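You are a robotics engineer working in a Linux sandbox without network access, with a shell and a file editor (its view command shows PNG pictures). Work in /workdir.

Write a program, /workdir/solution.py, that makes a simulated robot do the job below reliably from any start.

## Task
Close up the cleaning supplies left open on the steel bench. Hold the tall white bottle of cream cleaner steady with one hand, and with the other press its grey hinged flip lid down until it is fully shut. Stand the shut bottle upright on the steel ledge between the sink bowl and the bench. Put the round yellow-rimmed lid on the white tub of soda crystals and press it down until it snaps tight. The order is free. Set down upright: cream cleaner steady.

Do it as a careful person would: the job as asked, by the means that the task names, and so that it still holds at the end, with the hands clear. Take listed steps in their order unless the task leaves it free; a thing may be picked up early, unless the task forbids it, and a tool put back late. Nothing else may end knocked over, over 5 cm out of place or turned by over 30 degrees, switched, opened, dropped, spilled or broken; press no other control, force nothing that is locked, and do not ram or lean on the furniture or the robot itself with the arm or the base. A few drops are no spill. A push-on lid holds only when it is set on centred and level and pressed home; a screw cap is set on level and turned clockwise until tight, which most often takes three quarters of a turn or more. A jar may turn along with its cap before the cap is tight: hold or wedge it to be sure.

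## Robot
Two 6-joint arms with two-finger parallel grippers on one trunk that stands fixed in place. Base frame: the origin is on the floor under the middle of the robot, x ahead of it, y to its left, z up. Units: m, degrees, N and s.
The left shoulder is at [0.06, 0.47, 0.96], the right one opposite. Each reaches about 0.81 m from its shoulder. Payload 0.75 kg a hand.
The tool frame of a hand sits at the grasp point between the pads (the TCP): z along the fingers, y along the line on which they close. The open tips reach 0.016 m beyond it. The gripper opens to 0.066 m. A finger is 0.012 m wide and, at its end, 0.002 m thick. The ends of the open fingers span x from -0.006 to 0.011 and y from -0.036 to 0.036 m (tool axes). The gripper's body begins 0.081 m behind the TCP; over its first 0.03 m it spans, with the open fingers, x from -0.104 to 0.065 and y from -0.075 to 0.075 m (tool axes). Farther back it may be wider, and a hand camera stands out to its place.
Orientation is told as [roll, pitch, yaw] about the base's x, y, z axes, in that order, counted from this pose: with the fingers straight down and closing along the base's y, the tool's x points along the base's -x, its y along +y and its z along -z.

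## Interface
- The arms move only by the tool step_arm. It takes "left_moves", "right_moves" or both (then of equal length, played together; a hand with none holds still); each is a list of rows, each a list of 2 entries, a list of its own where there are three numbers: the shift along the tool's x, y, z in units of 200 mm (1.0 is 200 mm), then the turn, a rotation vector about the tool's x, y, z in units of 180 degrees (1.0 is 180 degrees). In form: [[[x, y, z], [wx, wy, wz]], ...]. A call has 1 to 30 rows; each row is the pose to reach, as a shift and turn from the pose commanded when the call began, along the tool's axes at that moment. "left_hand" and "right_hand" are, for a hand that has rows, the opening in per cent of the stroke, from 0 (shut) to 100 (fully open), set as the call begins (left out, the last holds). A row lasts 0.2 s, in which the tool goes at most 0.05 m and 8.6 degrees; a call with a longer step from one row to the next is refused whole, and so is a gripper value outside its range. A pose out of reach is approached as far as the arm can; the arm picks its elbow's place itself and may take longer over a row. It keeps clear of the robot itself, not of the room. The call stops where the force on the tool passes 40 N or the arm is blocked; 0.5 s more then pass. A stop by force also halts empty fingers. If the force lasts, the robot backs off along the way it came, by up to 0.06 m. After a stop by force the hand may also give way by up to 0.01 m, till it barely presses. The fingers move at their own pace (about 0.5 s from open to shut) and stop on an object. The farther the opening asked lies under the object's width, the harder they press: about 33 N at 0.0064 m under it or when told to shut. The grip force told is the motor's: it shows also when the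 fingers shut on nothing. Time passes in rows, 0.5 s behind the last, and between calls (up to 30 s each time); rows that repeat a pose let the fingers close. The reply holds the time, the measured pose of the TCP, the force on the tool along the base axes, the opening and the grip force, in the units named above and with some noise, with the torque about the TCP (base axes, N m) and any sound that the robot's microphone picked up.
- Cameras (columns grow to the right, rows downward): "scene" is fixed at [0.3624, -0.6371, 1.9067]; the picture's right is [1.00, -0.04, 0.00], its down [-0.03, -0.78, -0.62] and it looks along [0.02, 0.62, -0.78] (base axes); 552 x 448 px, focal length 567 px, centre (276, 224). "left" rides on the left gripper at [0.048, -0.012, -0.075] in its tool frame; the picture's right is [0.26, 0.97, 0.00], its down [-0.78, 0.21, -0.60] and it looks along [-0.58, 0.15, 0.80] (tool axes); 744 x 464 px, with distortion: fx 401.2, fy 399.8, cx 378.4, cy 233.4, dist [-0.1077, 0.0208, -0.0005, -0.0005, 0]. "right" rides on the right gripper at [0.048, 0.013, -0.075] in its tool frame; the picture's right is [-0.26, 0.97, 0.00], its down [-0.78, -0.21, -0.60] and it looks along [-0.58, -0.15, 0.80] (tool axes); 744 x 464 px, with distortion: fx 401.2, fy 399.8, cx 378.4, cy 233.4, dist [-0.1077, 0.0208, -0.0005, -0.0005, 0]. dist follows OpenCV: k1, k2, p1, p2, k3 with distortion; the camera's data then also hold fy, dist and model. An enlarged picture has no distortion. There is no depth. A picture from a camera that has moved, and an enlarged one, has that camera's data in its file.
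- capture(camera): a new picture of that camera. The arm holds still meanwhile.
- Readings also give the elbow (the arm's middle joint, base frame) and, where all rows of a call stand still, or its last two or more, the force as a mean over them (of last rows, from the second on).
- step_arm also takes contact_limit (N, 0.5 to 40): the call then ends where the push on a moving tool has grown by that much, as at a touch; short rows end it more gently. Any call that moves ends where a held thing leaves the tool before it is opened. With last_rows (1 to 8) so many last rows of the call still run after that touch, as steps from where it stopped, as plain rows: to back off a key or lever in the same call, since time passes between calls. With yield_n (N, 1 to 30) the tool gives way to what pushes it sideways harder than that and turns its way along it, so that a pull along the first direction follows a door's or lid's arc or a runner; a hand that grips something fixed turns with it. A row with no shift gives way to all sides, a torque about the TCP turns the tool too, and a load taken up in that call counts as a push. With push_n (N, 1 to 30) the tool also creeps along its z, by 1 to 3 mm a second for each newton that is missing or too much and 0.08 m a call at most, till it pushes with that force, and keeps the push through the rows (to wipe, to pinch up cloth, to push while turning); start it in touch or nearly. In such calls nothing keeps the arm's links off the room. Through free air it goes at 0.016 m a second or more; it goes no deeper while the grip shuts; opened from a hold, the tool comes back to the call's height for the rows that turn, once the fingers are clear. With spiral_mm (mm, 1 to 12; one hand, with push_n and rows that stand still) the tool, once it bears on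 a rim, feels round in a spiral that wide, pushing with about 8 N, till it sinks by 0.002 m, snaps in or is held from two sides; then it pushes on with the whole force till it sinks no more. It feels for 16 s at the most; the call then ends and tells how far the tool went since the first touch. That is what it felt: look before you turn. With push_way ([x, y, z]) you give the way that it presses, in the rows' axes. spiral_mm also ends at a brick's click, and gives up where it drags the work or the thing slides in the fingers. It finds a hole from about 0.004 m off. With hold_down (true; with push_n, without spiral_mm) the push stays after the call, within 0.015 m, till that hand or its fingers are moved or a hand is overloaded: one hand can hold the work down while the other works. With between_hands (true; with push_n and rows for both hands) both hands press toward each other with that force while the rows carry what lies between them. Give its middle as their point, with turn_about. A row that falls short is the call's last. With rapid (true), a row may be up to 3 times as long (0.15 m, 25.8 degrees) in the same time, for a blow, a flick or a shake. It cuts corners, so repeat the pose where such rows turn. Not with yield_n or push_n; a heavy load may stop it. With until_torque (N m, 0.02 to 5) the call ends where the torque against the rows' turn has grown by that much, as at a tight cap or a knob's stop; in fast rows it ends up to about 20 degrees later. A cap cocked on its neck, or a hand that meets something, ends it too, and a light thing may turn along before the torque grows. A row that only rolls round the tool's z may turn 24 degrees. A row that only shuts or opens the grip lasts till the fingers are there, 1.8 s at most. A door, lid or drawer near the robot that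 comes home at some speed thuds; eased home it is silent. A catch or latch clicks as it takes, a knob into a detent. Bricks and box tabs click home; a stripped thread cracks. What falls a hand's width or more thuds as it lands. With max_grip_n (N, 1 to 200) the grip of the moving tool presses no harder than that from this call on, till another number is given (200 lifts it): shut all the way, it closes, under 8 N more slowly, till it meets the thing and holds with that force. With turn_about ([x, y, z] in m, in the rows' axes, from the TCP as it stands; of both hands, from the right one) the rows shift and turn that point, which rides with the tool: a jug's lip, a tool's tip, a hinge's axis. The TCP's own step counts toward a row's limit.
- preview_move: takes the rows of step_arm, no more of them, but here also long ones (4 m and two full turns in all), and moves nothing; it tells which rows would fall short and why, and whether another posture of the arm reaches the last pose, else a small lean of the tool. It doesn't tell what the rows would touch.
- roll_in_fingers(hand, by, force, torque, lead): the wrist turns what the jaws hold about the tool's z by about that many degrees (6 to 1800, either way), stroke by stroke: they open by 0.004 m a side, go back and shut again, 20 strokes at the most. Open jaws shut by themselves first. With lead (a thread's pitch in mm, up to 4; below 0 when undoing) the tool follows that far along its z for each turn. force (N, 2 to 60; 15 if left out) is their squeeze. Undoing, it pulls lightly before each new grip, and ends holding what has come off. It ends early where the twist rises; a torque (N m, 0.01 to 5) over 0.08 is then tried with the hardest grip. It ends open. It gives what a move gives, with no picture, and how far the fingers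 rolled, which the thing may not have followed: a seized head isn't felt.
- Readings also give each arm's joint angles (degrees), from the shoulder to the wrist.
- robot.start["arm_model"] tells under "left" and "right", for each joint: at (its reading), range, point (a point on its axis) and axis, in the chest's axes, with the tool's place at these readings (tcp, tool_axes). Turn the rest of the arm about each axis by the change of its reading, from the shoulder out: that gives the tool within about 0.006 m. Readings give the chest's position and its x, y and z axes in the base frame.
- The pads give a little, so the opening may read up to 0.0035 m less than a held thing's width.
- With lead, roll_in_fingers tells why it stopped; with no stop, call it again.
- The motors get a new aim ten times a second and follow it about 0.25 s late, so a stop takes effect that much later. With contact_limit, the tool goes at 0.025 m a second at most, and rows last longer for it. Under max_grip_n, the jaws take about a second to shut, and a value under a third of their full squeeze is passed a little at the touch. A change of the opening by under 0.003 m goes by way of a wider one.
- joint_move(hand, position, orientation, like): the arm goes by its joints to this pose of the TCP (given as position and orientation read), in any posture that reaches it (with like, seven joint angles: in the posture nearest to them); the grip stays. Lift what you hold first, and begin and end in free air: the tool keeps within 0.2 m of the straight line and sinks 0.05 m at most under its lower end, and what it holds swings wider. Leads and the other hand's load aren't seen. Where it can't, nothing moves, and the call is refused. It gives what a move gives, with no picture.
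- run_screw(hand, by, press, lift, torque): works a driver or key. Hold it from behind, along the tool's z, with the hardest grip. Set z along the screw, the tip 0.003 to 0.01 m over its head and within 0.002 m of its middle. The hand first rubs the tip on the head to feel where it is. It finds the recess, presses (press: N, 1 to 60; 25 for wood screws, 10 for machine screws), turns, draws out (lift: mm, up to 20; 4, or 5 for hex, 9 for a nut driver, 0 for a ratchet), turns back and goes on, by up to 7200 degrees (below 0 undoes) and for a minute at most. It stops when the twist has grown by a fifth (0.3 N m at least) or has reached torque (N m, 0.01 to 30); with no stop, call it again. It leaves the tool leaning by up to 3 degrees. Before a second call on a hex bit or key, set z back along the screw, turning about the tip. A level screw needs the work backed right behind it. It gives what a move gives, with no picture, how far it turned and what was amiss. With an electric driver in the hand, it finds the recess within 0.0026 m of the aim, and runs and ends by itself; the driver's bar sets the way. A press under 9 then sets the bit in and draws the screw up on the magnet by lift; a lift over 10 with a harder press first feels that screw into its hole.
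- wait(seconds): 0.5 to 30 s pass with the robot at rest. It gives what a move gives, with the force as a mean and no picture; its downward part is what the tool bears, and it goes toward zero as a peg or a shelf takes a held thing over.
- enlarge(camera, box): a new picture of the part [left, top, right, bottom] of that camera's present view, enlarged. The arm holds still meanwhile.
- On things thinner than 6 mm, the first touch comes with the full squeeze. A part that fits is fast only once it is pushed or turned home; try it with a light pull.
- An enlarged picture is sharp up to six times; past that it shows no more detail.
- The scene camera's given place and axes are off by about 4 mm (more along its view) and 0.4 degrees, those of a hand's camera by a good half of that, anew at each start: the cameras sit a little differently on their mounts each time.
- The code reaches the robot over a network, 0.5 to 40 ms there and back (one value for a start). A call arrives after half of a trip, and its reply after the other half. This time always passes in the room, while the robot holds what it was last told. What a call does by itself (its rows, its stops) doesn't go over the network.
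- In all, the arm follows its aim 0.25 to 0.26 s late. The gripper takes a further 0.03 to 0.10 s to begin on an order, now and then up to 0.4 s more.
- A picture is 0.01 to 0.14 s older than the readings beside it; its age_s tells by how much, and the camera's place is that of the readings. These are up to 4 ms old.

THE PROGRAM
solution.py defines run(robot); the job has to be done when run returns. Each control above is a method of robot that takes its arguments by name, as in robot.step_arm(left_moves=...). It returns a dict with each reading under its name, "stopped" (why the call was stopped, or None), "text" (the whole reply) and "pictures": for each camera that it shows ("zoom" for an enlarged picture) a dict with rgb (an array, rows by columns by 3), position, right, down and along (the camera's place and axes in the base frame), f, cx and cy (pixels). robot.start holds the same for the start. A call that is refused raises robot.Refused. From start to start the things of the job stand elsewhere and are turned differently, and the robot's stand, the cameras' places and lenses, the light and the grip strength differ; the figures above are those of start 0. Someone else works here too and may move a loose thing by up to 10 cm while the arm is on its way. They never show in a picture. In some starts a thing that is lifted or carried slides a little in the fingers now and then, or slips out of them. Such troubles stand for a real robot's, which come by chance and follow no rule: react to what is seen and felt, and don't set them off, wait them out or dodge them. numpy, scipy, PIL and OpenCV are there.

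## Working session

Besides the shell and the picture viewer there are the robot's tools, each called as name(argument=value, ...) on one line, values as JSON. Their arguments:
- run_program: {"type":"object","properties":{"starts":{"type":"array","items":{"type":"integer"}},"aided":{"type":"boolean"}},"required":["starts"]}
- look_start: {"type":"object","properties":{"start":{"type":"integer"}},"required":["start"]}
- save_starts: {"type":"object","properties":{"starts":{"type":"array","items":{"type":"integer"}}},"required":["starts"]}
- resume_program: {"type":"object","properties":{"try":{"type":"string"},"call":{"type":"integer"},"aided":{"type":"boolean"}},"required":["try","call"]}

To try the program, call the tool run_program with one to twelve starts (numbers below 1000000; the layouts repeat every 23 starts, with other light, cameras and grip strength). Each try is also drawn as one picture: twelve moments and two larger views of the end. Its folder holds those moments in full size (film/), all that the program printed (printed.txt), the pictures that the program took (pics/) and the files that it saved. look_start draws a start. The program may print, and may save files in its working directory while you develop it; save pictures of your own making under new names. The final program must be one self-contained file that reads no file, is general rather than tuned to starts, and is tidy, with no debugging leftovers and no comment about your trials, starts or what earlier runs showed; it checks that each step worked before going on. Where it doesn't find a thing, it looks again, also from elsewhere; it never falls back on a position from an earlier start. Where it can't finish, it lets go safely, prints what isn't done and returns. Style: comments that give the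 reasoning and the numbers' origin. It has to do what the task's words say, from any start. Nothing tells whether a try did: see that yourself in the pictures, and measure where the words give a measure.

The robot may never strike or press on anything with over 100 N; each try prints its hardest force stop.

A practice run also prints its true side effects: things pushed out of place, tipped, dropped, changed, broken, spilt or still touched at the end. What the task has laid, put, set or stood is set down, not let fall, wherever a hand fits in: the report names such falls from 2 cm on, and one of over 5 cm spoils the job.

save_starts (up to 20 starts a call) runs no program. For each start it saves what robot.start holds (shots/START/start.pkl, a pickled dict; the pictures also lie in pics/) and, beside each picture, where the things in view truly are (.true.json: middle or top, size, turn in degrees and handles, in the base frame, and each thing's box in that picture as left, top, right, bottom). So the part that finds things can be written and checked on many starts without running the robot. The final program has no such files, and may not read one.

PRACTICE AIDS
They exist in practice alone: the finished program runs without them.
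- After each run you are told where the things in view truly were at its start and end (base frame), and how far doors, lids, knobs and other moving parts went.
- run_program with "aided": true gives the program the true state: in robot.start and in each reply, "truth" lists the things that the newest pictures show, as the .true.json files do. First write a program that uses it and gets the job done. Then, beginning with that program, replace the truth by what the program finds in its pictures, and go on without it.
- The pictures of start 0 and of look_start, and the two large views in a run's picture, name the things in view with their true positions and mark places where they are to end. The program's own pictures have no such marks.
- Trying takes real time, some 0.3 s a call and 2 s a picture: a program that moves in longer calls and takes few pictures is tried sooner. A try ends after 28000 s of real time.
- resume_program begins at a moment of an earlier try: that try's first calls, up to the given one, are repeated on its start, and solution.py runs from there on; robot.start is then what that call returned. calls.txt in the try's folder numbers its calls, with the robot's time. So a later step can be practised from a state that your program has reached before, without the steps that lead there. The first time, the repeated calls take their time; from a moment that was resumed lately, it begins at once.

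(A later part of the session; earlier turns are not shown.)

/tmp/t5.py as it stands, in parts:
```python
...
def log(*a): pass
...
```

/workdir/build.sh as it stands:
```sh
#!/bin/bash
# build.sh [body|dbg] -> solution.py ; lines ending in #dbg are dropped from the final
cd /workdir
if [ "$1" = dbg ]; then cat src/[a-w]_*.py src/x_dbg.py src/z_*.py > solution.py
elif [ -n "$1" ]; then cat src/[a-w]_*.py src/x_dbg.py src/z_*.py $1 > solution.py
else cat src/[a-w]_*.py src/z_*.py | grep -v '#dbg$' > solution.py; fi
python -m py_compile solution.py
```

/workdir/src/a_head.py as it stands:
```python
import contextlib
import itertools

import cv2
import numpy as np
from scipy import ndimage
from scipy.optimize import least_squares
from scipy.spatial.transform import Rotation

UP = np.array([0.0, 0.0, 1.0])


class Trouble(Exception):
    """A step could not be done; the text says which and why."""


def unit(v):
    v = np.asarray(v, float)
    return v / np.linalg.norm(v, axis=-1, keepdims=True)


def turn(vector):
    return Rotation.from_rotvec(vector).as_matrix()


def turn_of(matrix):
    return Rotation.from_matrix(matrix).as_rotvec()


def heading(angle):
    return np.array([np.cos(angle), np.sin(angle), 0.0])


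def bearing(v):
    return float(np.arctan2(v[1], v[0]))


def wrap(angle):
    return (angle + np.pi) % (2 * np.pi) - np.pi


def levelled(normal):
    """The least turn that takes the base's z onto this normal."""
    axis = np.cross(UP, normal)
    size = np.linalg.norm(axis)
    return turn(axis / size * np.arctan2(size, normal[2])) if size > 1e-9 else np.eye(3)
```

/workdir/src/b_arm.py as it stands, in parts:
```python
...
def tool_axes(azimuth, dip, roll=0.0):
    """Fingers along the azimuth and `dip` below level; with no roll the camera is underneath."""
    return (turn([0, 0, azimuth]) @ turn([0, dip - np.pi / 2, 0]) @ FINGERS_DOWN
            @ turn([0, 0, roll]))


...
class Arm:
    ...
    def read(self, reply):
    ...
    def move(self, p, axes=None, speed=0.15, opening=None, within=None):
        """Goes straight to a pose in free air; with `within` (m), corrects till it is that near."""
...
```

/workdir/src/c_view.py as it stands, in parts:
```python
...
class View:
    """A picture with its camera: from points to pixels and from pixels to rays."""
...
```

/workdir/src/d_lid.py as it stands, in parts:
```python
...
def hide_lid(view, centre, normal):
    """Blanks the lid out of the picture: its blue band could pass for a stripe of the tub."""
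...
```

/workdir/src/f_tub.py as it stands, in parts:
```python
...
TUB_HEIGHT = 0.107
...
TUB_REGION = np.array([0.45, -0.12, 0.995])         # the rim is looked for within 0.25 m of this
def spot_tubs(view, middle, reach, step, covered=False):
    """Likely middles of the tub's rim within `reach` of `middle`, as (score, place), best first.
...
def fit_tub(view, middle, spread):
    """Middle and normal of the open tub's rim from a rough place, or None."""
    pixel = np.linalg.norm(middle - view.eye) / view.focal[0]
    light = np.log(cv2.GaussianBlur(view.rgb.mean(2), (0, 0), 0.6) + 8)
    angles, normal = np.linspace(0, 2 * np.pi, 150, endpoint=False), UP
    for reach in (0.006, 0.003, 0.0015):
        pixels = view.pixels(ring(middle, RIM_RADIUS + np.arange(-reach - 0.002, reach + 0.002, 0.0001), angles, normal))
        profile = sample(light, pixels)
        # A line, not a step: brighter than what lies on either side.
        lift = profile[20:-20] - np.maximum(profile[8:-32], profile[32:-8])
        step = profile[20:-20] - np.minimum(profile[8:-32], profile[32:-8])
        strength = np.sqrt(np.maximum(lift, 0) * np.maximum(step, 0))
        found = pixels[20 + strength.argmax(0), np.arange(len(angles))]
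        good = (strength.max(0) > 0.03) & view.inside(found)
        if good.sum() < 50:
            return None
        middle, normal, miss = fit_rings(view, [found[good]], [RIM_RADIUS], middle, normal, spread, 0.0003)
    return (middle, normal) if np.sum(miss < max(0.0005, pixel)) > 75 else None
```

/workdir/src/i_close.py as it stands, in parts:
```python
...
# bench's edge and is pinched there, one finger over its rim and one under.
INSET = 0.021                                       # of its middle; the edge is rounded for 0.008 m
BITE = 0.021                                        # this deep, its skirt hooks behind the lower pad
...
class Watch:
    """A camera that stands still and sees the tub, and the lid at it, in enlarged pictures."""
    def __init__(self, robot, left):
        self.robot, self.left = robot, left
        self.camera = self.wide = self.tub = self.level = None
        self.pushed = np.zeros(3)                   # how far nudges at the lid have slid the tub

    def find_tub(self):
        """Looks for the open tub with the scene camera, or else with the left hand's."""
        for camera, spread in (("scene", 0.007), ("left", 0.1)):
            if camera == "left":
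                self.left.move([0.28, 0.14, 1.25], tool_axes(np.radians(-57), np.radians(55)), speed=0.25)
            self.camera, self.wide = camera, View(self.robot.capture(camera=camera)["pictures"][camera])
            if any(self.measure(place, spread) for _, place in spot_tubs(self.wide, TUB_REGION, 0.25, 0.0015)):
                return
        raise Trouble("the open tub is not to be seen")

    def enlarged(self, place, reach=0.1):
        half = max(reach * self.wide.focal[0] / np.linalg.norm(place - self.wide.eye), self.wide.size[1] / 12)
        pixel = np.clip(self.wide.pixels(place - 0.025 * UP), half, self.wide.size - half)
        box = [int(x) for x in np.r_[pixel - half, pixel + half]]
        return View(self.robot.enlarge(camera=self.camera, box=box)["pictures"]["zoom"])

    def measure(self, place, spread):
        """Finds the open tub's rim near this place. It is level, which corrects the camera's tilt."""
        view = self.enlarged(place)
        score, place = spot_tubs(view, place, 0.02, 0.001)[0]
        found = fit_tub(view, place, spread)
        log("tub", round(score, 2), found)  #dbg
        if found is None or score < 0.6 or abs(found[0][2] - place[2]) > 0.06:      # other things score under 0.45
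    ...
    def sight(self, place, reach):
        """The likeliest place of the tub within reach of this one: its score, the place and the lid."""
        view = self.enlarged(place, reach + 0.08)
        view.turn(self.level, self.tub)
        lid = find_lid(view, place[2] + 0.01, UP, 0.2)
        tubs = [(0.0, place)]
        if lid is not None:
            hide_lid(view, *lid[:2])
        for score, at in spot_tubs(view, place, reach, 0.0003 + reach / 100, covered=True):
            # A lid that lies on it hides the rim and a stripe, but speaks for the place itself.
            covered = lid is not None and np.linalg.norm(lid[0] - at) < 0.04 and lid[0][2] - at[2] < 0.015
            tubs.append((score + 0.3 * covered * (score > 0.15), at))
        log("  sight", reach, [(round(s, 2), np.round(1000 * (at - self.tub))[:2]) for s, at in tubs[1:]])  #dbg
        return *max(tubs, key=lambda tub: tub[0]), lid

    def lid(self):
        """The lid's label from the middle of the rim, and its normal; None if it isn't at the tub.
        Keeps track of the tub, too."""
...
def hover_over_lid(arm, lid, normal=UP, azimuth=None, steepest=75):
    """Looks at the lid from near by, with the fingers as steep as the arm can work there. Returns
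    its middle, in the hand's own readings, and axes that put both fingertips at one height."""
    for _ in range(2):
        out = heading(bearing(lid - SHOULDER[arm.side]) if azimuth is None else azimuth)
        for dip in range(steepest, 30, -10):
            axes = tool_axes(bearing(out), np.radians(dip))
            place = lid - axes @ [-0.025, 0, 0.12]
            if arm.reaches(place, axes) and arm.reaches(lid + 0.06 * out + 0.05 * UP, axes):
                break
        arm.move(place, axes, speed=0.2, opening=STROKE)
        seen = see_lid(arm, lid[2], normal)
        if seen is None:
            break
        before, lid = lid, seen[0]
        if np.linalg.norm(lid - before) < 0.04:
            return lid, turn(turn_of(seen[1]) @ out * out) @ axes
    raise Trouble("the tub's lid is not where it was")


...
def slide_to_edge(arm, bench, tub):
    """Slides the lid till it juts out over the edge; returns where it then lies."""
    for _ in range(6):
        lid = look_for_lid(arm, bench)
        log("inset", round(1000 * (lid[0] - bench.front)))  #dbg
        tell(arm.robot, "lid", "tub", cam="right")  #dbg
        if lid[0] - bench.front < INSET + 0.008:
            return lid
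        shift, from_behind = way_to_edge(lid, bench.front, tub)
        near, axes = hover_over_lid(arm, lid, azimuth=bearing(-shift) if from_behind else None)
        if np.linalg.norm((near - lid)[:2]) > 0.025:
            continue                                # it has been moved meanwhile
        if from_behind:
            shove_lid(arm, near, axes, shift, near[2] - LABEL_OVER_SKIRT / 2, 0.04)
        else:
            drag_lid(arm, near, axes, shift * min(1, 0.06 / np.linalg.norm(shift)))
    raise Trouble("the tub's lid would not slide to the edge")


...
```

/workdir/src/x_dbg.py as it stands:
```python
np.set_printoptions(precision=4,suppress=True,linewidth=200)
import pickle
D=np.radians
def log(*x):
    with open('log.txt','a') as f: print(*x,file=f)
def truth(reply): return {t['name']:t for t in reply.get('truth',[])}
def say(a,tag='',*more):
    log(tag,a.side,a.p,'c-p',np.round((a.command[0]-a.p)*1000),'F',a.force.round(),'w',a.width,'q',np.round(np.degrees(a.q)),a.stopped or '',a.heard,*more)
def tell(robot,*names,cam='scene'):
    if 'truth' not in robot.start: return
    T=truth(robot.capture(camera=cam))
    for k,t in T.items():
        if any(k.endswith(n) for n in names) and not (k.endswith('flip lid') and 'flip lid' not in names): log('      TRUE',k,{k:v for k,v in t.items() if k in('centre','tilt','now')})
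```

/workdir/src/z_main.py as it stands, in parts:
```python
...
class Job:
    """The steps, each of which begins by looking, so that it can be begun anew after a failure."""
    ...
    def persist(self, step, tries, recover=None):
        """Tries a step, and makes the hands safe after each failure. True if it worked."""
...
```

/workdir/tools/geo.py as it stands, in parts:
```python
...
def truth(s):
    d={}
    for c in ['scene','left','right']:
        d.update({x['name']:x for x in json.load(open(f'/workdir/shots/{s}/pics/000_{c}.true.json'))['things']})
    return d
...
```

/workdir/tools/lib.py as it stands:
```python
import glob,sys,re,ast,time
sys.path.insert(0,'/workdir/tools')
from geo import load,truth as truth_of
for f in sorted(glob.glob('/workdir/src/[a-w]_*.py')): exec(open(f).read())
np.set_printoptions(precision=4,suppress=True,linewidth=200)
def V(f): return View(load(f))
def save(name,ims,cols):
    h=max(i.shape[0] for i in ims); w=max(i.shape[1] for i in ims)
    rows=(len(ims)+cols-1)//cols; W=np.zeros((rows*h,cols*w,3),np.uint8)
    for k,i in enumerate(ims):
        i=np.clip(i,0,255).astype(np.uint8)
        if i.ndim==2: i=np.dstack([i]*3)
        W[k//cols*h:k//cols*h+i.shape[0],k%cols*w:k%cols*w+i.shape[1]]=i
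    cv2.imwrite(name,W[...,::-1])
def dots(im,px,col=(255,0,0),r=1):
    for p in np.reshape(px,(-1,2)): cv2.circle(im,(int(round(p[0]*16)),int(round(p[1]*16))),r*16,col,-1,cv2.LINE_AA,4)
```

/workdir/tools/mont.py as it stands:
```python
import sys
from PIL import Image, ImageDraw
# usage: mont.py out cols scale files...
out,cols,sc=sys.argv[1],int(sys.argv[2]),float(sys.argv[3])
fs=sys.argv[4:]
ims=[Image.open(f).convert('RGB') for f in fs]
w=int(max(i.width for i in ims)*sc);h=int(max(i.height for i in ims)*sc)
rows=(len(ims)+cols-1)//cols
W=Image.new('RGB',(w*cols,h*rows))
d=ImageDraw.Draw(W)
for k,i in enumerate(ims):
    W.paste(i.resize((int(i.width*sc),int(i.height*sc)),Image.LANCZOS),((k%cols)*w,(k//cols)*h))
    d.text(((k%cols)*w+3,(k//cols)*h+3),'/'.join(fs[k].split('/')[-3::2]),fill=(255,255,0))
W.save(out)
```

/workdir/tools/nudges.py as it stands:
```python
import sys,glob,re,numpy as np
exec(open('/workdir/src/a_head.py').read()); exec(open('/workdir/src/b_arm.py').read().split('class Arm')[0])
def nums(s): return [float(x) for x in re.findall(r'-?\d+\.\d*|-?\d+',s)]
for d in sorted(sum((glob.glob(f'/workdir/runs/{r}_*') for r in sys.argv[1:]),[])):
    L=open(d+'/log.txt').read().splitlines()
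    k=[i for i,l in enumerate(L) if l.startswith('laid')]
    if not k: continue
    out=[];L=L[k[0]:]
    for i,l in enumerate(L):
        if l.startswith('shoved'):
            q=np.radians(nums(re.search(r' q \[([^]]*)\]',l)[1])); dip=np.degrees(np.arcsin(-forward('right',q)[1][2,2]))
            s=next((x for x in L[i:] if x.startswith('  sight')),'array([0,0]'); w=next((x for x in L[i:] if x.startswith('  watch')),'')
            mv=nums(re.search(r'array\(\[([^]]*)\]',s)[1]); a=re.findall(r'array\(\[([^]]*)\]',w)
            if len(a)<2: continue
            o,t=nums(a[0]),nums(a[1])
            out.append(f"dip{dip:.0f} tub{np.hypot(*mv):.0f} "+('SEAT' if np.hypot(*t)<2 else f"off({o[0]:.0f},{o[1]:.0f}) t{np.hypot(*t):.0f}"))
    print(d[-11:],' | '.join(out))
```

```bash
cd /workdir && python - <<'EOF'
import re
p='src/f_tub.py'; s=open(p).read()
s=s.replace('''    """Middle and normal of the open tub's rim from a rough place, or None."""
''','''    """Middle and normal of the open tub's rim from a rough place, or None. `spread` (rad) is the
    doubt in the camera's tilt, and so in the rim's distance and size."""
''')
s=s.replace("    for reach in (0.006, 0.003, 0.0015):\n","    for reach in (0.003 + 0.03 * spread, 0.0025, 0.0015):\n")
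s=s.replace('''    return (middle, normal) if np.sum(miss < max(0.0005, pixel)) > 75 else None
''','''    fits = np.sum(miss < max(0.0005, pixel)) > 75 and np.arccos(normal[2]) < 0.02 + 1.5 * spread
    return (middle, normal) if fits else None
''')
open(p,'w').write(s)
p='src/i_close.py'; s=open(p).read()
s=s.replace('''        self.camera = self.wide = self.tub = self.level = None
''','''        self.cameras = ["scene", "left"]            # in the order in which they are tried
        self.camera = self.wide = self.tub = self.level = None
''')
old=s[s.index("    def find_tub(self):"):s.index("    def enlarged(self")]
new='''    def find_tub(self):
        for self.camera in self.cameras:
            if self.camera == "scene":
                if self.search(0.007):
                    return
            # Aimed a second time, at the tub itself, the hand's camera has all of it in view.
            elif self.aim_and_search(TUB_REGION) and self.aim_and_search(self.tub):
                return
        raise Trouble("the open tub is not to be seen")

    def aim_and_search(self, place):
        """The left camera sees best at 15 degrees over the line of the fingers."""
        stand = np.array([0.28, 0.14, 1.25])
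        way = unit(place - TUB_HEIGHT / 2 * UP - stand)
        self.left.move(stand, tool_axes(bearing(way), np.arcsin(-way[2]) + np.radians(15)), speed=0.25)
        return self.search(0.1)

    def search(self, spread):
        self.wide = View(self.robot.capture(camera=self.camera)["pictures"][self.camera])
        return any(self.measure(place, spread) for _, place in spot_tubs(self.wide, TUB_REGION, 0.25, 0.0015))

'''
s=s.replace(old,new)
old=s[s.index("        tubs = [(0.0, place)]"):s.index('        log("  sight"')]
new='''        if lid is not None:
            hide_lid(view, *lid[:2])

        def credit(at):
            """A lid that lies on the tub hides its rim and a stripe, but speaks for the place itself."""
            return 0.3 * (lid is not None and np.linalg.norm(lid[0] - at) < 0.04 and lid[0][2] - at[2] < 0.015)

        tubs = [(credit(place), place)]
        tubs += [(score + credit(at), at) for score, at in
                 spot_tubs(view, place, reach, 0.0003 + reach / 100, covered=True) if score > 0.15]
'''
s=s.replace(old,new)
s=s.replace('''        if seen is None:
            raise Trouble("the held lid is not to be seen over the tub")''','''        if seen is None:
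            watch.cameras.reverse()                 # glare may hide it from this one
            raise Trouble("the held lid is not to be seen over the tub")''')
s=s.replace("INSET = 0.021   ","INSET = 0.023   ").replace("if lid[0] - bench.front < INSET + 0.008:","if lid[0] - bench.front < INSET + 0.006:")
open(p,'w').write(s)
EOF
cat > /tmp/body.py <<'EOF'

_run=run
def run(robot):
    job=Job(robot); job.watch.cameras.reverse()
    job.persist(job.park_left, 2)
    ok=job.persist(job.close_tub, 5, job.park_right)
    job.persist(job.park_right, 2); job.persist(job.park_left, 2)
    print('ok',ok)
EOF
./build.sh /tmp/body.py; python - <<'EOF'
exec(open('/workdir/tools/lib.py').read())
for s in range(23):
    T=truth_of(s); print(s,[(k.split()[-1],np.round(v['centre'][:2],2).tolist()) for k,v in T.items() if 'centre' in v and ('tub' in k or 'bottle' in k)])
EOF
```

```text
0 [('bottle', [0.47, -0.05]), ('tub', [0.53, -0.15])]
1 [('bottle', [0.36, 0.03]), ('tub', [0.39, -0.1])]
2 [('bottle', [0.44, 0.02]), ('tub', [0.35, -0.14])]
3 [('bottle', [0.42, 0.09]), ('tub', [0.37, -0.06])]
4 [('bottle', [0.4, 0.02]), ('tub', [0.36, -0.13])]
5 [('bottle', [0.4, 0.07]), ('tub', [0.41, -0.09])]
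6 [('bottle', [0.42, -0.01]), ('tub', [0.4, -0.14])]
7 [('bottle', [0.48, 0.04]), ('tub', [0.51, -0.16])]
8 [('bottle', [0.53, 0.04]), ('tub', [0.46, -0.12])]
9 [('bottle', [0.4, 0.1]), ('tub', [0.41, -0.13])]
10 [('bottle', [0.49, 0.04]), ('tub', [0.44, -0.11])]
11 [('bottle', [0.4, 0.04]), ('tub', [0.46, -0.16])]
12 [('bottle', [0.28, -0.08]), ('tub', [0.42, -0.12])]
13 [('bottle', [0.42, 0.11]), ('tub', [0.37, -0.08])]
14 [('bottle', [0.35, 0.09]), ('tub', [0.47, -0.06])]
15 [('bottle', [0.39, 0.09]), ('tub', [0.35, -0.09])]
16 [('bottle', [0.4, 0.06]), ('tub', [0.39, -0.05])]
17 [('bottle', [0.43, -0.07]), ('tub', [0.47, -0.2])]
18 [('bottle', [0.49, 0.08]), ('tub', [0.36, -0.14])]
19 [('bottle', [0.51, 0.08]), ('tub', [0.39, -0.11])]
20 [('bottle', [0.38, -0.03]), ('tub', [0.48, -0.08])]
21 [('bottle', [0.35, -0.0]), ('tub', [0.42, -0.18])]
22 [('bottle', [0.53, 0.01]), ('tub', [0.39, -0.13])]
```

```bash
cd /workdir && cat > /tmp/body.py <<'EOF'

_init=Watch.__init__
def _i(self,*a):
    _init(self,*a); self.cameras.reverse()
Watch.__init__=_i
EOF
./build.sh /tmp/body.py; cat tools/sum.py
```

```text
import sys,glob,re
for d in sorted(glob.glob(f'/workdir/runs/{sys.argv[1]}_*'),key=lambda d:int(d.split('start')[1])):
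    f=glob.glob(d+'/**/log.txt',recursive=True)
    L=open(f[0]).read().splitlines() if f else []
    n=lambda k:sum(l.startswith(k) for l in L)
    w=[re.search(r' w (\S+)',l)[1] for l in L if l.startswith(('lifted','laid'))]
    print(d.split('/')[-1],'search',n('search'),'collar',n('  collar'),'bring',n('bring'),'shoves',n('shoved'),'drags',n('dragged'),'press',n('press '),'inset',*[l[6:] for l in L if l.startswith('inset')],'w',*w,*[k for k in('thud','click','snap') if any(k in l for l in L)])
    for l in L:
        if l.startswith(('TROUBLE','!!')): print('     ',l[:200])
```

run_program(starts=[73,46,61,63,62,53])

```text
start 73: the program ran to its end; ended at 185 s after 107 calls; force stops 0; side effects: none; picture: runs/044_start73/film.png
truly, at the start (base frame, m): cream cleaner bottle middle [0.4, 0.021, 1.036], turned -22.0 degrees; cream cleaner flip lid middle [0.397, 0.033, 1.193], turned to 50.0 degrees (shut 0.0, open 165.0); soda crystals tub middle [0.359, -0.134, 0.942], turned -109.0 degrees; lid middle [0.37, -0.28, 0.893], turned -90.0 degrees; teaspoon middle [0.53, -0.585, 0.895], turned -88.0 degrees; dish brush middle [0.578, -0.48, 0.908], turned 86.0 degrees
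truly, at the end (base frame, m): cream cleaner bottle middle [0.583, 0.236, 1.028], turned 0.0 degrees; soda crystals tub middle [0.361, -0.134, 0.942], turned -108.0 degrees; teaspoon middle [0.53, -0.585, 0.895], turned -88.0 degrees; cereal bowl middle [0.585, -0.73, 0.922], turned -90.0 degrees; folding stool middle [-0.001, 0.662, 0.518], turned -90.0 degrees
truly, parts that move: cream cleaner flip lid turns from 0 (shut) to 165 (open) degrees: 50 at the start, -0 to 50 on the way, -0 at the end; dish soap dispenser push pad slides from 0 (shut) to 12 (open) mm: -0 at the start, -0 to -0 on the way, -0 at the end; spray trigger turns from 0 (shut) to 20 (open) degrees: -0 at the start, -0 to -0 on the way, -0 at the end; tap spout turns from -55 (shut) to 55 (open) degrees: 0 at the start, 0 to 0 on the way, 0 at the end
All done.

start 46: the program ran to its end; ended at 174 s after 111 calls; force stops 1, the hardest at 40 N; side effects: none; picture: runs/044_start46/film.png
truly, at the start (base frame, m): cream cleaner bottle middle [0.472, -0.05, 1.036], turned -175.0 degrees; cream cleaner flip lid middle [0.48, -0.059, 1.193], turned to 50.0 degrees (shut 0.0, open 165.0); sink ledge top [0.69, 0.245, 0.88], turned -90.0 degrees; soda crystals tub middle [0.53, -0.15, 0.942], turned -90.0 degrees; lid middle [0.47, -0.28, 0.893], turned -90.0 degrees; teaspoon middle [0.63, -0.585, 0.895], turned -88.0 degrees
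truly, at the end (base frame, m): cream cleaner bottle middle [0.683, 0.255, 1.028], turned -141.0 degrees; cream cleaner flip lid middle [0.683, 0.255, 1.177], turned to -0.0 degrees (shut 0.0, open 165.0); sink ledge top [0.69, 0.245, 0.88], turned -90.0 degrees; soda crystals tub middle [0.533, -0.149, 0.942], turned -90.0 degrees; folding stool middle [0.099, 0.662, 0.518], turned -90.0 degrees
truly, parts that move: cream cleaner flip lid turns from 0 (shut) to 165 (open) degrees: 50 at the start, -0 to 50 on the way, -0 at the end; dish soap dispenser push pad slides from 0 (shut) to 12 (open) mm: -0 at the start, -0 to -0 on the way, -0 at the end; spray trigger turns from 0 (shut) to 20 (open) degrees: -0 at the start, -0 to -0 on the way, -0 at the end; tap lever turns from 0 (shut) to 38 (open) degrees: 0 at the start, 0 to 0 on the way, 0 at the end; tap spout turns from -55 (shut) to 55 (open) degrees: 0 at the start, 0 to 0 on the way, 0 at the end; glasswasher start button slides from 0 (shut) to 2 (open) mm: -0 at the start, -0 to -0 on the way, -0 at the end; glasswasher program dial turns from 0 (shut) to 240 (open) degrees: 0 at the start, 0 to 0 on the way, 0 at the end; glasswasher power button slides from 0 (shut) to 2 (open) mm: -0 at the start, -0 to -0 on the way, -0 at the end
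All done.

start 61: the program ran to its end; ended at 198 s after 134 calls; force stops 0; side effects: none; picture: runs/044_start61/film.png
truly, at the start (base frame, m): cream cleaner bottle middle [0.389, 0.092, 1.036], turned -158.0 degrees; cream cleaner flip lid middle [0.4, 0.086, 1.193], turned to 50.0 degrees (shut 0.0, open 165.0); sink ledge top [0.64, 0.295, 0.88], turned -90.0 degrees; soda crystals tub middle [0.352, -0.087, 0.942], turned 79.0 degrees; lid middle [0.42, -0.23, 0.893], turned -90.0 degrees; teaspoon middle [0.58, -0.535, 0.895], turned -88.0 degrees; dish brush middle [0.628, -0.43, 0.908], turned 86.0 degrees
truly, at the end (base frame, m): cream cleaner bottle middle [0.645, 0.279, 1.028], turned -130.0 degrees; cream cleaner flip lid middle [0.644, 0.279, 1.177], turned to -0.0 degrees (shut 0.0, open 165.0); sink ledge top [0.64, 0.295, 0.88], turned -90.0 degrees; soda crystals tub middle [0.354, -0.087, 0.942], turned 79.0 degrees; teaspoon middle [0.58, -0.535, 0.895], turned -88.0 degrees
truly, parts that move: cream cleaner flip lid turns from 0 (shut) to 165 (open) degrees: 50 at the start, -0 to 50 on the way, -0 at the end; dish soap dispenser push pad slides from 0 (shut) to 12 (open) mm: -0 at the start, -0 to -0 on the way, -0 at the end; spray trigger turns from 0 (shut) to 20 (open) degrees: -0 at the start, -0 to -0 on the way, -0 at the end; tap spout turns from -55 (shut) to 55 (open) degrees: 0 at the start, 0 to 0 on the way, 0 at the end; glasswasher program dial turns from 0 (shut) to 240 (open) degrees: 0 at the start, 0 to 0 on the way, 0 at the end; top drawer slides from 0 (shut) to 420 (open) mm: 0 at the start, 0 to 0 on the way, 0 at the end; glasswasher start button slides from 0 (shut) to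 2 (open) mm: -0 at the start, -0 to -0 on the way, -0 at the end; glasswasher power button slides from 0 (shut) to 2 (open) mm: -0 at the start, -0 to -0 on the way, -0 at the end
All done.

start 63: the program ran to its end; ended at 195 s after 129 calls; force stops 0; side effects: none; picture: runs/044_start63/film.png
truly, at the start (base frame, m): cream cleaner bottle middle [0.432, -0.069, 1.036], turned 80.0 degrees; cream cleaner flip lid middle [0.421, -0.075, 1.193], turned to 50.0 degrees (shut 0.0, open 165.0); sink ledge top [0.69, 0.195, 0.88], turned -90.0 degrees; soda crystals tub middle [0.471, -0.201, 0.942], turned 88.0 degrees; lid middle [0.47, -0.33, 0.893], turned -90.0 degrees
truly, at the end (base frame, m): cream cleaner bottle middle [0.691, 0.217, 1.028], turned 135.0 degrees; cream cleaner flip lid middle [0.691, 0.217, 1.177], turned to -0.0 degrees (shut 0.0, open 165.0); sink ledge top [0.69, 0.195, 0.88], turned -90.0 degrees; soda crystals tub middle [0.473, -0.201, 0.942], turned 88.0 degrees; folding stool middle [0.099, 0.612, 0.518], turned -90.0 degrees
truly, parts that move: cream cleaner flip lid turns from 0 (shut) to 165 (open) degrees: 50 at the start, -0 to 50 on the way, -0 at the end; dish soap dispenser push pad slides from 0 (shut) to 12 (open) mm: -0 at the start, -0 to -0 on the way, -0 at the end; spray trigger turns from 0 (shut) to 20 (open) degrees: -0 at the start, -0 to -0 on the way, -0 at the end; tap spout turns from -55 (shut) to 55 (open) degrees: 0 at the start, 0 to 0 on the way, 0 at the end; glasswasher start button slides from 0 (shut) to 2 (open) mm: -0 at the start, -0 to -0 on the way, -0 at the end; glasswasher program dial turns from 0 (shut) to 240 (open) degrees: 0 at the start, 0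 to 0 on the way, 0 at the end; top drawer slides from 0 (shut) to 420 (open) mm: 0 at the start, 0 to 0 on the way, 0 at the end
close_bottle: the bottle slipped out of the fingers
All done.

start 62: the program ran to its end; ended at 175 s after 108 calls; force stops 0; side effects: none; picture: runs/044_start62/film.png
truly, at the start (base frame, m): cream cleaner bottle middle [0.404, 0.059, 1.036], turned 3.0 degrees; cream cleaner flip lid middle [0.396, 0.068, 1.193], turned to 50.0 degrees (shut 0.0, open 165.0); sink ledge top [0.59, 0.295, 0.88], turned -90.0 degrees; soda crystals tub middle [0.39, -0.053, 0.942], turned 162.0 degrees; teaspoon middle [0.53, -0.535, 0.895], turned -88.0 degrees; lid middle [0.37, -0.23, 0.893], turned -90.0 degrees; dish brush middle [0.578, -0.43, 0.908], turned 86.0 degrees; cereal bowl middle [0.585, -0.68, 0.922], turned -90.0 degrees
truly, at the end (base frame, m): cream cleaner bottle middle [0.593, 0.3, 1.028], turned 45.0 degrees; cream cleaner flip lid middle [0.594, 0.3, 1.177], turned to -0.0 degrees (shut 0.0, open 165.0); sink ledge top [0.59, 0.295, 0.88], turned -90.0 degrees; soda crystals tub middle [0.39, -0.053, 0.942], turned 162.0 degrees; teaspoon middle [0.53, -0.535, 0.895], turned -88.0 degrees; cereal bowl middle [0.585, -0.68, 0.922], turned -90.0 degrees
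truly, parts that move: cream cleaner flip lid turns from 0 (shut) to 165 (open) degrees: 50 at the start, -0 to 50 on the way, -0 at the end; dish soap dispenser push pad slides from 0 (shut) to 12 (open) mm: -0 at the start, -0 to -0 on the way, -0 at the end; spray trigger turns from 0 (shut) to 20 (open) degrees: -0 at the start, -0 to -0 on the way, -0 at the end; tap lever turns from 0 (shut) to 38 (open) degrees: 0 at the start, 0 to 0 on the way, 0 at the end; tap spout turns from -55 (shut) to 55 (open) degrees: 0 at the start, 0 to 0 on the way, 0 at the end
All done.

start 53: the program ran to its end; ended at 207 s after 138 calls; force stops 0; side effects: none; picture: runs/044_start53/film.png
truly, at the start (base frame, m): cream cleaner bottle middle [0.485, 0.039, 1.036], turned 76.0 degrees; cream cleaner flip lid middle [0.474, 0.034, 1.193], turned to 50.0 degrees (shut 0.0, open 165.0); sink ledge top [0.69, 0.195, 0.88], turned -90.0 degrees; soda crystals tub middle [0.512, -0.161, 0.942], turned -109.0 degrees; lid middle [0.47, -0.33, 0.893], turned -90.0 degrees
truly, at the end (base frame, m): cream cleaner bottle middle [0.681, 0.191, 1.028], turned 89.0 degrees; cream cleaner flip lid middle [0.681, 0.191, 1.177], turned to -0.0 degrees (shut 0.0, open 165.0); sink ledge top [0.69, 0.195, 0.88], turned -90.0 degrees; soda crystals tub middle [0.514, -0.159, 0.942], turned -110.0 degrees
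truly, parts that move: cream cleaner flip lid turns from 0 (shut) to 165 (open) degrees: 50 at the start, -0 to 50 on the way, -0 at the end; dish soap dispenser push pad slides from 0 (shut) to 12 (open) mm: -0 at the start, -0 to -0 on the way, -0 at the end; spray trigger turns from 0 (shut) to 20 (open) degrees: -0 at the start, -0 to -0 on the way, -0 at the end; tap spout turns from -55 (shut) to 55 (open) degrees: 0 at the start, 0 to 0 on the way, 0 at the end; glasswasher start button slides from 0 (shut) to 2 (open) mm: -0 at the start, -0 to -0 on the way, -0 at the end; glasswasher program dial turns from 0 (shut) to 240 (open) degrees: 0 at the start, 0 to 0 on the way, 0 at the end; top drawer slides from 0 (shut) to 420 (open) mm: 0 at the start, 0 to 0 on the way, 0 at the end
close_bottle: the bottle slipped out of the fingers
All done.
```

```bash
cd /workdir && python tools/sum.py 044; python tools/nudges.py 044 | cut -c1-220; grep -E 'carry|!!|down|grip ' runs/044_start46/log.txt | cut -c1-220; echo; grep -E 'carry|!!|down|grip |TROUBLE' runs/044_start63/log.txt | cut -c1-220
```

```text
044_start46 search 1 collar 10 bring 0 shoves 2 drags 0 press 2 inset 132 20 w 0.0053 0.0054 click snap
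      !! ['stopped in row 4 (left hand): the force on the tool passed its limit at 40 N (the readings are from after the stop); the commanded pose is now the measured one']
044_start53 search 2 collar 14 bring 1 shoves 2 drags 0 press 2 inset 135 19 w 0.0056 0.0056 click snap
      TROUBLE close_bottle: Trouble('the bottle slipped out of the fingers')
044_start61 search 1 collar 15 bring 1 shoves 2 drags 0 press 1 inset 140 22 w 0.0054 0.0055 click snap
044_start62 search 1 collar 9 bring 0 shoves 2 drags 0 press 2 inset 131 19 w 0.0057 0.0057 click snap
044_start63 search 2 collar 13 bring 0 shoves 2 drags 0 press 2 inset 135 18 w 0.0054 0.0057 click snap
      !! ['stopped in row 11 (left hand): the held thing left the tool; the commanded pose is now the measured one']
      TROUBLE close_bottle: Trouble('the bottle slipped out of the fingers')
044_start73 search 1 collar 10 bring 0 shoves 2 drags 0 press 1 inset 134 20 w 0.0052 0.0053 click snap
044_start46 dip51 tub3 SEAT
044_start53 dip60 tub2 SEAT
044_start61 dip60 tub2 SEAT
044_start62 dip60 tub3 SEAT
044_start63 dip61 tub2 SEAT
044_start73 dip60 tub3 SEAT
grip left [ 0.4645 -0.0485  1.1656] c-p [-1. -1. 10.] F [-12.  16.  -2.] w 0.0324 q [-52.  23.  63.   0.  24.  -1.]  
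carry left [ 0.4634 -0.05    1.1814] c-p [-3.  3. 27.] F [-15.  18. -16.] w 0.0324 q [-52.  23.  59.   0.  28.  -0.]   16
!! ['stopped in row 4 (left hand): the force on the tool passed its limit at 40 N (the readings are from after the stop); the commanded pose is now the measured one']
carry left [ 0.4658 -0.0377  1.1665] c-p [-0.  0.  0.] F [-1.  1.  8.] w 0.0324 q [-52.  22.  64.   2.  26.  -2.] stopped in row 4 (left hand): the force on the tool passed its limit at 40 N (the readings are from after 
carry left [0.4612 0.2506 1.1822] c-p [-8.  6. 27.] F [15. -7. -3.] w 0.0325 q [-29. -17. 109.  -1.  18.   1.]   17
carry left [0.6762 0.2494 1.1836] c-p [-3.  3. 25.] F [-24.   8. -16.] w 0.0325 q [-20.  22.  61.   1.  27.  -1.]   18
down left [0.6753 0.251  1.1579] c-p [-10.   5.  35.] F [24. -9.  4.] w 0.0325 q [-20.  21.  68.   1.  20.  -1.]   1.1456

grip left [ 0.4383 -0.057   1.1627] c-p [-0.  0. 10.] F [-10.  14.  -0.] w 0.0334 q [-54.  21.  67.  -2.  22.   1.]  
carry left [ 0.4383 -0.0568  1.1785] c-p [-3.  1. 26.] F [-14.  21. -16.] w 0.0319 q [-54.  21.  64.  -1.  25.   1.]   16
!! ['stopped in row 11 (left hand): the held thing left the tool; the commanded pose is now the measured one']
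carry left [0.4334 0.0219 1.1963] c-p [0. 1. 2.] F [-1. -2.  4.] w 0.0001 q [-50.   7.  82.   2.  19.  -4.] stopped in row 11 (left hand): the held thing left the tool; the commanded pose is now the measured one  34
TROUBLE close_bottle: Trouble('the bottle slipped out of the fingers')
grip left [ 0.4396 -0.0307  1.1641] c-p [-6.  7. 30.] F [  9. -10.   1.] w 0.0322 q [-52.  16.  74.  -4.  20.   4.]  
carry left [ 0.4394 -0.032   1.1819] c-p [-3.  3. 24.] F [-14.  19. -17.] w 0.0309 q [-52.  16.  70.  -4.  23.   3.]   18
carry left [0.4352 0.2173 1.1796] c-p [-7.  6. 27.] F [ 14. -11.  -1.] w 0.0309 q [-34. -18. 111.   0.  17.  -1.]   16
carry left [0.6845 0.2164 1.1817] c-p [-2.  3. 25.] F [-28.  12. -18.] w 0.0307 q [-22.  27.  53.  -0.  29.  -1.]   18
down left [0.6834 0.2194 1.165 ] c-p [-9.  4. 31.] F [ 25. -10.   8.] w 0.0306 q [-22.  25.  61.  -1.  21.   0.]   1.1441
```

```bash
cd /workdir && cat > tools/moved.py <<'EOF'
import sys,glob,re,numpy as np
sys.path.insert(0,'/workdir/tools')
from geo import truth
num=lambda l:np.array([float(x) for x in re.search(r'\[([^\]]*)\]',l)[1].replace(',',' ').split()])
for pat in sys.argv[1:]:
  for d in sorted(glob.glob(f'/workdir/runs/{pat}_*'),key=lambda d:int(d.split('start')[1])):
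    s=int(d.split('start')[1]); T=truth(s%23); L=open(d+'/log.txt').read().splitlines()
    b=np.array(T['cream cleaner bottle']['centre']); out=[]
    g=[l for l in L if l.startswith('grip left')]
    db=np.linalg.norm((num(g[0])-b)[:2]) if g else np.nan
    lids=[num(l) for l in L if l.startswith('  lid')]
    tl=[v for k,v in T.items() if k=='lid']
    dl=np.linalg.norm((lids[0]-tl[0]['centre'])[:2]) if tl and lids else np.nan
    d2=np.linalg.norm((lids[1]-lids[0])[:2]) if len(lids)>1 else np.nan
    tb=[num(l) for l in L if l.startswith('tub') and 'array' in l]
    dt=np.linalg.norm((tb[0]-T['soda crystals tub']['centre'])[:2]) if tb else np.nan
    if max(np.nan_to_num([db,dl,d2,dt]))>.03: print(d.split('/')[-1],np.round(1000*np.array([db,dl,d2,dt])))
EOF
python tools/moved.py 040 041 042 043 044
```

```text
(no output)
```

```bash
cd /workdir; cat > /tmp/body.py <<'EOF'

_once=set()
def first(k):
    if k in _once: return False
    _once.add(k); return True
_fl=find_ledge
def find_ledge(view,front,slant):
    r=_fl(view,front,slant); log('find_ledge',r)
    return None if first('ledge') else r
_so=stand_on_ledge
def stand_on_ledge(*a):
    r=_so(*a)
    return False if first('open') else r
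_ll=lower_lid
def lower_lid(arm,watch):
    if first('lower'):
        watch.cameras.reverse(); raise Trouble('forced')
    return _ll(arm,watch)
EOF
./build.sh /tmp/body.py
```

```text
(no output)
```

run_program(starts=[47,52,58,63])

```text
start 47: the program ran to its end; ended at 354 s after 207 calls; force stops 0; side effects: none; picture: runs/045_start47/film.png
truly, at the start (base frame, m): cream cleaner bottle middle [0.36, 0.032, 1.036], turned 147.0 degrees; cream cleaner flip lid middle [0.361, 0.02, 1.193], turned to 50.0 degrees (shut 0.0, open 165.0); sink ledge top [0.59, 0.245, 0.88], turned -90.0 degrees; soda crystals tub middle [0.389, -0.103, 0.942], turned 105.0 degrees; lid middle [0.37, -0.28, 0.893], turned -90.0 degrees; dish brush middle [0.578, -0.48, 0.908], turned 86.0 degrees; teaspoon middle [0.53, -0.585, 0.895], turned -88.0 degrees
truly, at the end (base frame, m): cream cleaner bottle middle [0.595, 0.233, 1.028], turned 180.0 degrees; cream cleaner flip lid middle [0.594, 0.234, 1.177], turned to -0.0 degrees (shut 0.0, open 165.0); sink ledge top [0.59, 0.245, 0.88], turned -90.0 degrees; soda crystals tub middle [0.391, -0.103, 0.942], turned 105.0 degrees; teaspoon middle [0.53, -0.585, 0.895], turned -88.0 degrees; cereal bowl middle [0.585, -0.73, 0.922], turned -90.0 degrees
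truly, parts that move: cream cleaner flip lid turns from 0 (shut) to 165 (open) degrees: 50 at the start, -0 to 50 on the way, -0 at the end; dish soap dispenser push pad slides from 0 (shut) to 12 (open) mm: -0 at the start, -0 to -0 on the way, -0 at the end; spray trigger turns from 0 (shut) to 20 (open) degrees: -0 at the start, -0 to -0 on the way, -0 at the end; tap spout turns from -55 (shut) to 55 (open) degrees: 0 at the start, 0 to 0 on the way, 0 at the end; tap lever turns from 0 (shut) to 38 (open) degrees: 0 at the start, 0 to 0 on the way, 0 at the end; top drawer slides from 0 (shut) to 420 (open) mm: 0 at the start, 0 to 0 on the way, 0 at the end
close_bottle: the flip lid has come open again
close_tub: forced
All done.

start 52: the program ran to its end; ended at 497 s after 267 calls; force stops 0; side effects: none; picture: runs/045_start52/film.png
truly, at the start (base frame, m): cream cleaner bottle middle [0.417, -0.013, 1.036], turned 132.0 degrees; cream cleaner flip lid middle [0.415, -0.025, 1.193], turned to 50.0 degrees (shut 0.0, open 165.0); sink ledge top [0.64, 0.195, 0.88], turned -90.0 degrees; soda crystals tub middle [0.395, -0.143, 0.942], turned -94.0 degrees; lid middle [0.42, -0.33, 0.893], turned -90.0 degrees; dish brush middle [0.628, -0.53, 0.908], turned 86.0 degrees; teaspoon middle [0.58, -0.635, 0.895], turned -88.0 degrees
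truly, at the end (base frame, m): cream cleaner bottle middle [0.63, 0.181, 1.028], turned 176.0 degrees; cream cleaner flip lid middle [0.629, 0.182, 1.177], turned to -0.0 degrees (shut 0.0, open 165.0); sink ledge top [0.64, 0.195, 0.88], turned -90.0 degrees; soda crystals tub middle [0.398, -0.142, 0.942], turned -95.0 degrees; teaspoon middle [0.58, -0.635, 0.895], turned -88.0 degrees
truly, parts that move: cream cleaner flip lid turns from 0 (shut) to 165 (open) degrees: 50 at the start, -0 to 50 on the way, -0 at the end; dish soap dispenser push pad slides from 0 (shut) to 12 (open) mm: -0 at the start, -0 to -0 on the way, -0 at the end; spray trigger turns from 0 (shut) to 20 (open) degrees: -0 at the start, -0 to -0 on the way, -0 at the end; tap spout turns from -55 (shut) to 55 (open) degrees: 0 at the start, 0 to 0 on the way, 0 at the end; glasswasher program dial turns from 0 (shut) to 240 (open) degrees: 0 at the start, 0 to 0 on the way, 0 at the end; top drawer slides from 0 (shut) to 420 (open) mm: 0 at the start, 0 to 0 on the way, 0 at the end; glasswasher start button slides from 0 (shut) to 2 (open) mm: -0 at the start, -0 to -0 on the way, -0 at the end
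close_bottle: the flip lid has come open again
close_bottle: the bottle slipped out of the fingers
close_bottle: the bottle slipped out of the fingers
close_tub: forced
All done.

start 58: the program ran to its end; ended at 365 s after 195 calls; force stops 0; side effects: none; picture: runs/045_start58/film.png
truly, at the start (base frame, m): cream cleaner bottle middle [0.275, -0.08, 1.036], turned 152.0 degrees; cream cleaner flip lid middle [0.277, -0.092, 1.193], turned to 50.0 degrees (shut 0.0, open 165.0); sink ledge top [0.59, 0.245, 0.88], turned -90.0 degrees; soda crystals tub middle [0.418, -0.121, 0.942], turned -100.0 degrees; lid middle [0.37, -0.28, 0.893], turned -90.0 degrees; teaspoon middle [0.53, -0.585, 0.895], turned -88.0 degrees; dish brush middle [0.578, -0.48, 0.908], turned 86.0 degrees
truly, at the end (base frame, m): cream cleaner bottle middle [0.596, 0.265, 1.028], turned -169.0 degrees; cream cleaner flip lid middle [0.596, 0.265, 1.177], turned to -0.0 degrees (shut 0.0, open 165.0); sink ledge top [0.59, 0.245, 0.88], turned -90.0 degrees; soda crystals tub middle [0.421, -0.119, 0.942], turned -100.0 degrees; teaspoon middle [0.53, -0.585, 0.895], turned -88.0 degrees; cereal bowl middle [0.585, -0.73, 0.922], turned -90.0 degrees
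truly, parts that move: cream cleaner flip lid turns from 0 (shut) to 165 (open) degrees: 50 at the start, -0 to 50 on the way, -0 at the end; dish soap dispenser push pad slides from 0 (shut) to 12 (open) mm: -0 at the start, -0 to -0 on the way, -0 at the end; spray trigger turns from 0 (shut) to 20 (open) degrees: -0 at the start, -0 to -0 on the way, -0 at the end; tap spout turns from -55 (shut) to 55 (open) degrees: 0 at the start, 0 to 0 on the way, 0 at the end; top drawer slides from 0 (shut) to 420 (open) mm: 0 at the start, 0 to 0 on the way, 0 at the end
close_bottle: the flip lid has come open again
close_bottle: the left camera does not see the bottle's cap
close_bottle: the left camera does not see the bottle's cap
close_bottle: the left camera does not see the bottle's cap
close_bottle: the left camera does not see the bottle's cap
close_bottle: the left camera does not see the bottle's cap
close_tub: forced
Not done: the bottle's flip lid is not shut; the bottle has not been stood on the ledge

start 63: the program ran to its end; ended at 342 s after 212 calls; force stops 2, the hardest at 40 N; side effects: none; picture: runs/045_start63/film.png
truly, at the start (base frame, m): cream cleaner bottle middle [0.432, -0.069, 1.036], turned 80.0 degrees; cream cleaner flip lid middle [0.421, -0.075, 1.193], turned to 50.0 degrees (shut 0.0, open 165.0); sink ledge top [0.69, 0.195, 0.88], turned -90.0 degrees; soda crystals tub middle [0.471, -0.201, 0.942], turned 88.0 degrees; lid middle [0.47, -0.33, 0.893], turned -90.0 degrees
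truly, at the end (base frame, m): cream cleaner bottle middle [0.683, 0.193, 1.028], turned 133.0 degrees; cream cleaner flip lid middle [0.683, 0.193, 1.177], turned to -0.0 degrees (shut 0.0, open 165.0); sink ledge top [0.69, 0.195, 0.88], turned -90.0 degrees; soda crystals tub middle [0.473, -0.201, 0.942], turned 88.0 degrees; folding stool middle [0.099, 0.612, 0.518], turned -90.0 degrees
truly, parts that move: cream cleaner flip lid turns from 0 (shut) to 165 (open) degrees: 50 at the start, -0 to 50 on the way, -0 at the end; dish soap dispenser push pad slides from 0 (shut) to 12 (open) mm: -0 at the start, -0 to -0 on the way, -0 at the end; spray trigger turns from 0 (shut) to 20 (open) degrees: -0 at the start, -0 to -0 on the way, -0 at the end; tap spout turns from -55 (shut) to 55 (open) degrees: 0 at the start, 0 to 0 on the way, 0 at the end; glasswasher start button slides from 0 (shut) to 2 (open) mm: -0 at the start, -0 to -0 on the way, -0 at the end; glasswasher program dial turns from 0 (shut) to 240 (open) degrees: 0 at the start, 0 to 0 on the way, 0 at the end
close_bottle: the flip lid has come open again
close_tub: forced
All done.
```

```bash
cd /workdir && python tools/sum.py 045; grep -E 'find_ledge|^ledge' runs/045_*/log.txt; awk '/flip lid has come/{f=1} f' runs/045_start58/log.txt | head -40 | cut -c1-160; grep -n 'capture' runs/045_start58/calls.txt | sed -n 10,30p
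```

```text
045_start47 search 2 collar 24 bring 1 shoves 2 drags 0 press 1 inset 132 23 21 w 0.0053 0.0051 0.0051 click snap
      TROUBLE close_bottle: Trouble('the flip lid has come open again')
      TROUBLE close_tub: Trouble('forced')
045_start52 search 4 collar 37 bring 3 shoves 2 drags 0 press 1 inset 133 18 15 w 0.0043 0.0055 0.0046 click snap
      TROUBLE close_bottle: Trouble('the flip lid has come open again')
      !! ['stopped in row 10 (left hand): the held thing left the tool; the commanded pose is now the measured one']
      TROUBLE close_bottle: Trouble('the bottle slipped out of the fingers')
      TROUBLE close_bottle: Trouble('the bottle slipped out of the fingers')
      TROUBLE close_tub: Trouble('forced')
045_start58 search 6 collar 9 bring 0 shoves 2 drags 0 press 2 inset 132 21 26 w 0.0056 0.0056 0.0067 click snap
      TROUBLE close_bottle: Trouble('the flip lid has come open again')
      TROUBLE close_bottle: Trouble("the left camera does not see the bottle's cap")
      TROUBLE close_bottle: Trouble("the left camera does not see the bottle's cap")
      TROUBLE close_bottle: Trouble("the left camera does not see the bottle's cap")
      TROUBLE close_bottle: Trouble("the left camera does not see the bottle's cap")
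      TROUBLE close_bottle: Trouble("the left camera does not see the bottle's cap")
      TROUBLE close_tub: Trouble('forced')
045_start63 search 2 collar 23 bring 1 shoves 2 drags 0 press 1 inset 135 22 23 w 0.0055 0.0058 0.0058 click snap
      TROUBLE close_bottle: Trouble('the flip lid has come open again')
      !! ['stopped in row 4 (left hand): the force on the tool passed its limit at 40 N (the readings are from after the stop); the commanded pose is now the measured one']
      !! ['stopped in row 6 (left hand): the force on the tool passed its limit at 40 N (the readings are from after the stop); the commanded pose is now the measured one']
      TROUBLE close_tub: Trouble('forced')
runs/045_start47/log.txt:find_ledge [0.595  0.2392 0.88  ]
runs/045_start47/log.txt:find_ledge [0.595  0.2426 0.88  ]
runs/045_start47/log.txt:ledge [0.595  0.2426 0.88  ]
runs/045_start52/log.txt:find_ledge [0.631 0.196 0.88 ]
runs/045_start52/log.txt:find_ledge [0.631  0.1888 0.88  ]
runs/045_start52/log.txt:ledge [0.631  0.1888 0.88  ]
runs/045_start58/log.txt:find_ledge [0.595 0.244 0.88 ]
runs/045_start58/log.txt:find_ledge [0.595  0.2545 0.88  ]
runs/045_start58/log.txt:ledge [0.595  0.2545 0.88  ]
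runs/045_start63/log.txt:find_ledge [0.705  0.2188 0.88  ]
runs/045_start63/log.txt:find_ledge [0.705  0.1962 0.88  ]
runs/045_start63/log.txt:ledge [0.705  0.1962 0.88  ]
TROUBLE close_bottle: Trouble('the flip lid has come open again')
  spot 1.61 [0.6299 0.2714 1.1872]
  match 4.98
search -52 [0.6025 0.2741 1.188 ]
  match 2.6
TROUBLE close_bottle: Trouble("the left camera does not see the bottle's cap")
  spot 1.64 [0.5909 0.2744 1.1874]
  match 5.0
search -52 [0.6019 0.2739 1.1866]
  match 2.6
TROUBLE close_bottle: Trouble("the left camera does not see the bottle's cap")
  spot 1.6 [0.68   0.2646 1.1799]
  match 5.0
search -52 [0.6028 0.2734 1.1886]
  match 2.6
TROUBLE close_bottle: Trouble("the left camera does not see the bottle's cap")
  spot 1.65 [0.6318 0.2703 1.1826]
  match 5.0
search -52 [0.6025 0.2734 1.1883]
  match 2.6
TROUBLE close_bottle: Trouble("the left camera does not see the bottle's cap")
  spot 1.68 [0.6333 0.2707 1.1823]
  match 5.0
search -52 [0.6023 0.273  1.1879]
  match 2.6
TROUBLE close_bottle: Trouble("the left camera does not see the bottle's cap")
tub 0.95 (array([ 0.4153, -0.118 ,  0.997 ]), array([-0.0031, -0.0022,  1.    ]))
  lid [ 0.3679 -0.2798  0.8963] [-0.2 -0.8] 240
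edges [0.236] [0.6814]
inset 132
  lid [ 0.3672 -0.2792  0.8963] [ 0.  -1.3] 240
shoved right [ 0.3172 -0.2806  0.9092] c-p [-1.  1.  7.] F [10.  7. -0.] w 0.0398 q [ 42.  -7. 130. -13.  45.  50.]  heard: click [-109.   -0.   -0.]
  lid [ 0.2566 -0.2825  0.8967] [ 0.5 -1.1] 240
edges [0.236] [0.4472]
inset 21
  lid [ 0.2526 -0.2858  0.8942] [ 0.6 -0.8] 232
  lid [ 0.2528 -0.2846  0.8945] [ 0.7 -0.9] 219
at rim right [ 0.2029 -0.269   0.8972] c-p [1. 1. 5.] F [-4.  7. -7.] w 0.0355 q [ 99.  14. 142. -61.  82.  69.]  heard: click [-0.3 -1.1  0.3]
pinched right [ 0.2032 -0.2689  0.8979] c-p [1. 1. 4.] F [-3.  5.  1.] w 0.0118 q [ 99.  14. 142. -61.  82.  69.]  heard: click
lifted right [ 0.2766 -0.2897  1.056 ] c-p [-1.  0.  8.] F [-1.  1. -9.] w 0.0056 q [ 84.  -8. 142. -83.  96.  45.]  heard: click
25:25 63.3 s capture
27:27 72.8 s capture
46:46 115.1 s capture
48:48 116.2 s capture
57:57 130.5 s capture
59:59 133.6 s capture
65:65 146.7 s capture
67:67 149.7 s capture
73:73 159.1 s capture
75:75 163.4 s capture
81:81 179.2 s capture
83:83 182.4 s capture
89:89 199.0 s capture
91:91 202.5 s capture
98:98 218.9 s capture
101:101 222.1 s capture
103:103 225.0 s capture
110:110 236.5 s capture
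113:113 243.4 s capture
115:115 244.4 s capture
138:138 284.8 s capture
```

```bash
cd /workdir && ls runs/045_start58/pics/ | grep -E '^05[0-9].*png' ; python tools/mont.py view/m.png 2 0.8 runs/045_start58/pics/057_left.png runs/045_start58/pics/059_left.png
```

```text
Traceback (most recent call last):
  File "/workdir/tools/mont.py", line 6, in <module>
    ims=[Image.open(f).convert('RGB') for f in fs]
         ~~~~~~~~~~^^^
FileNotFoundError: [Errno 2] No such file or directory: 'runs/045_start58/pics/057_left.png'
```

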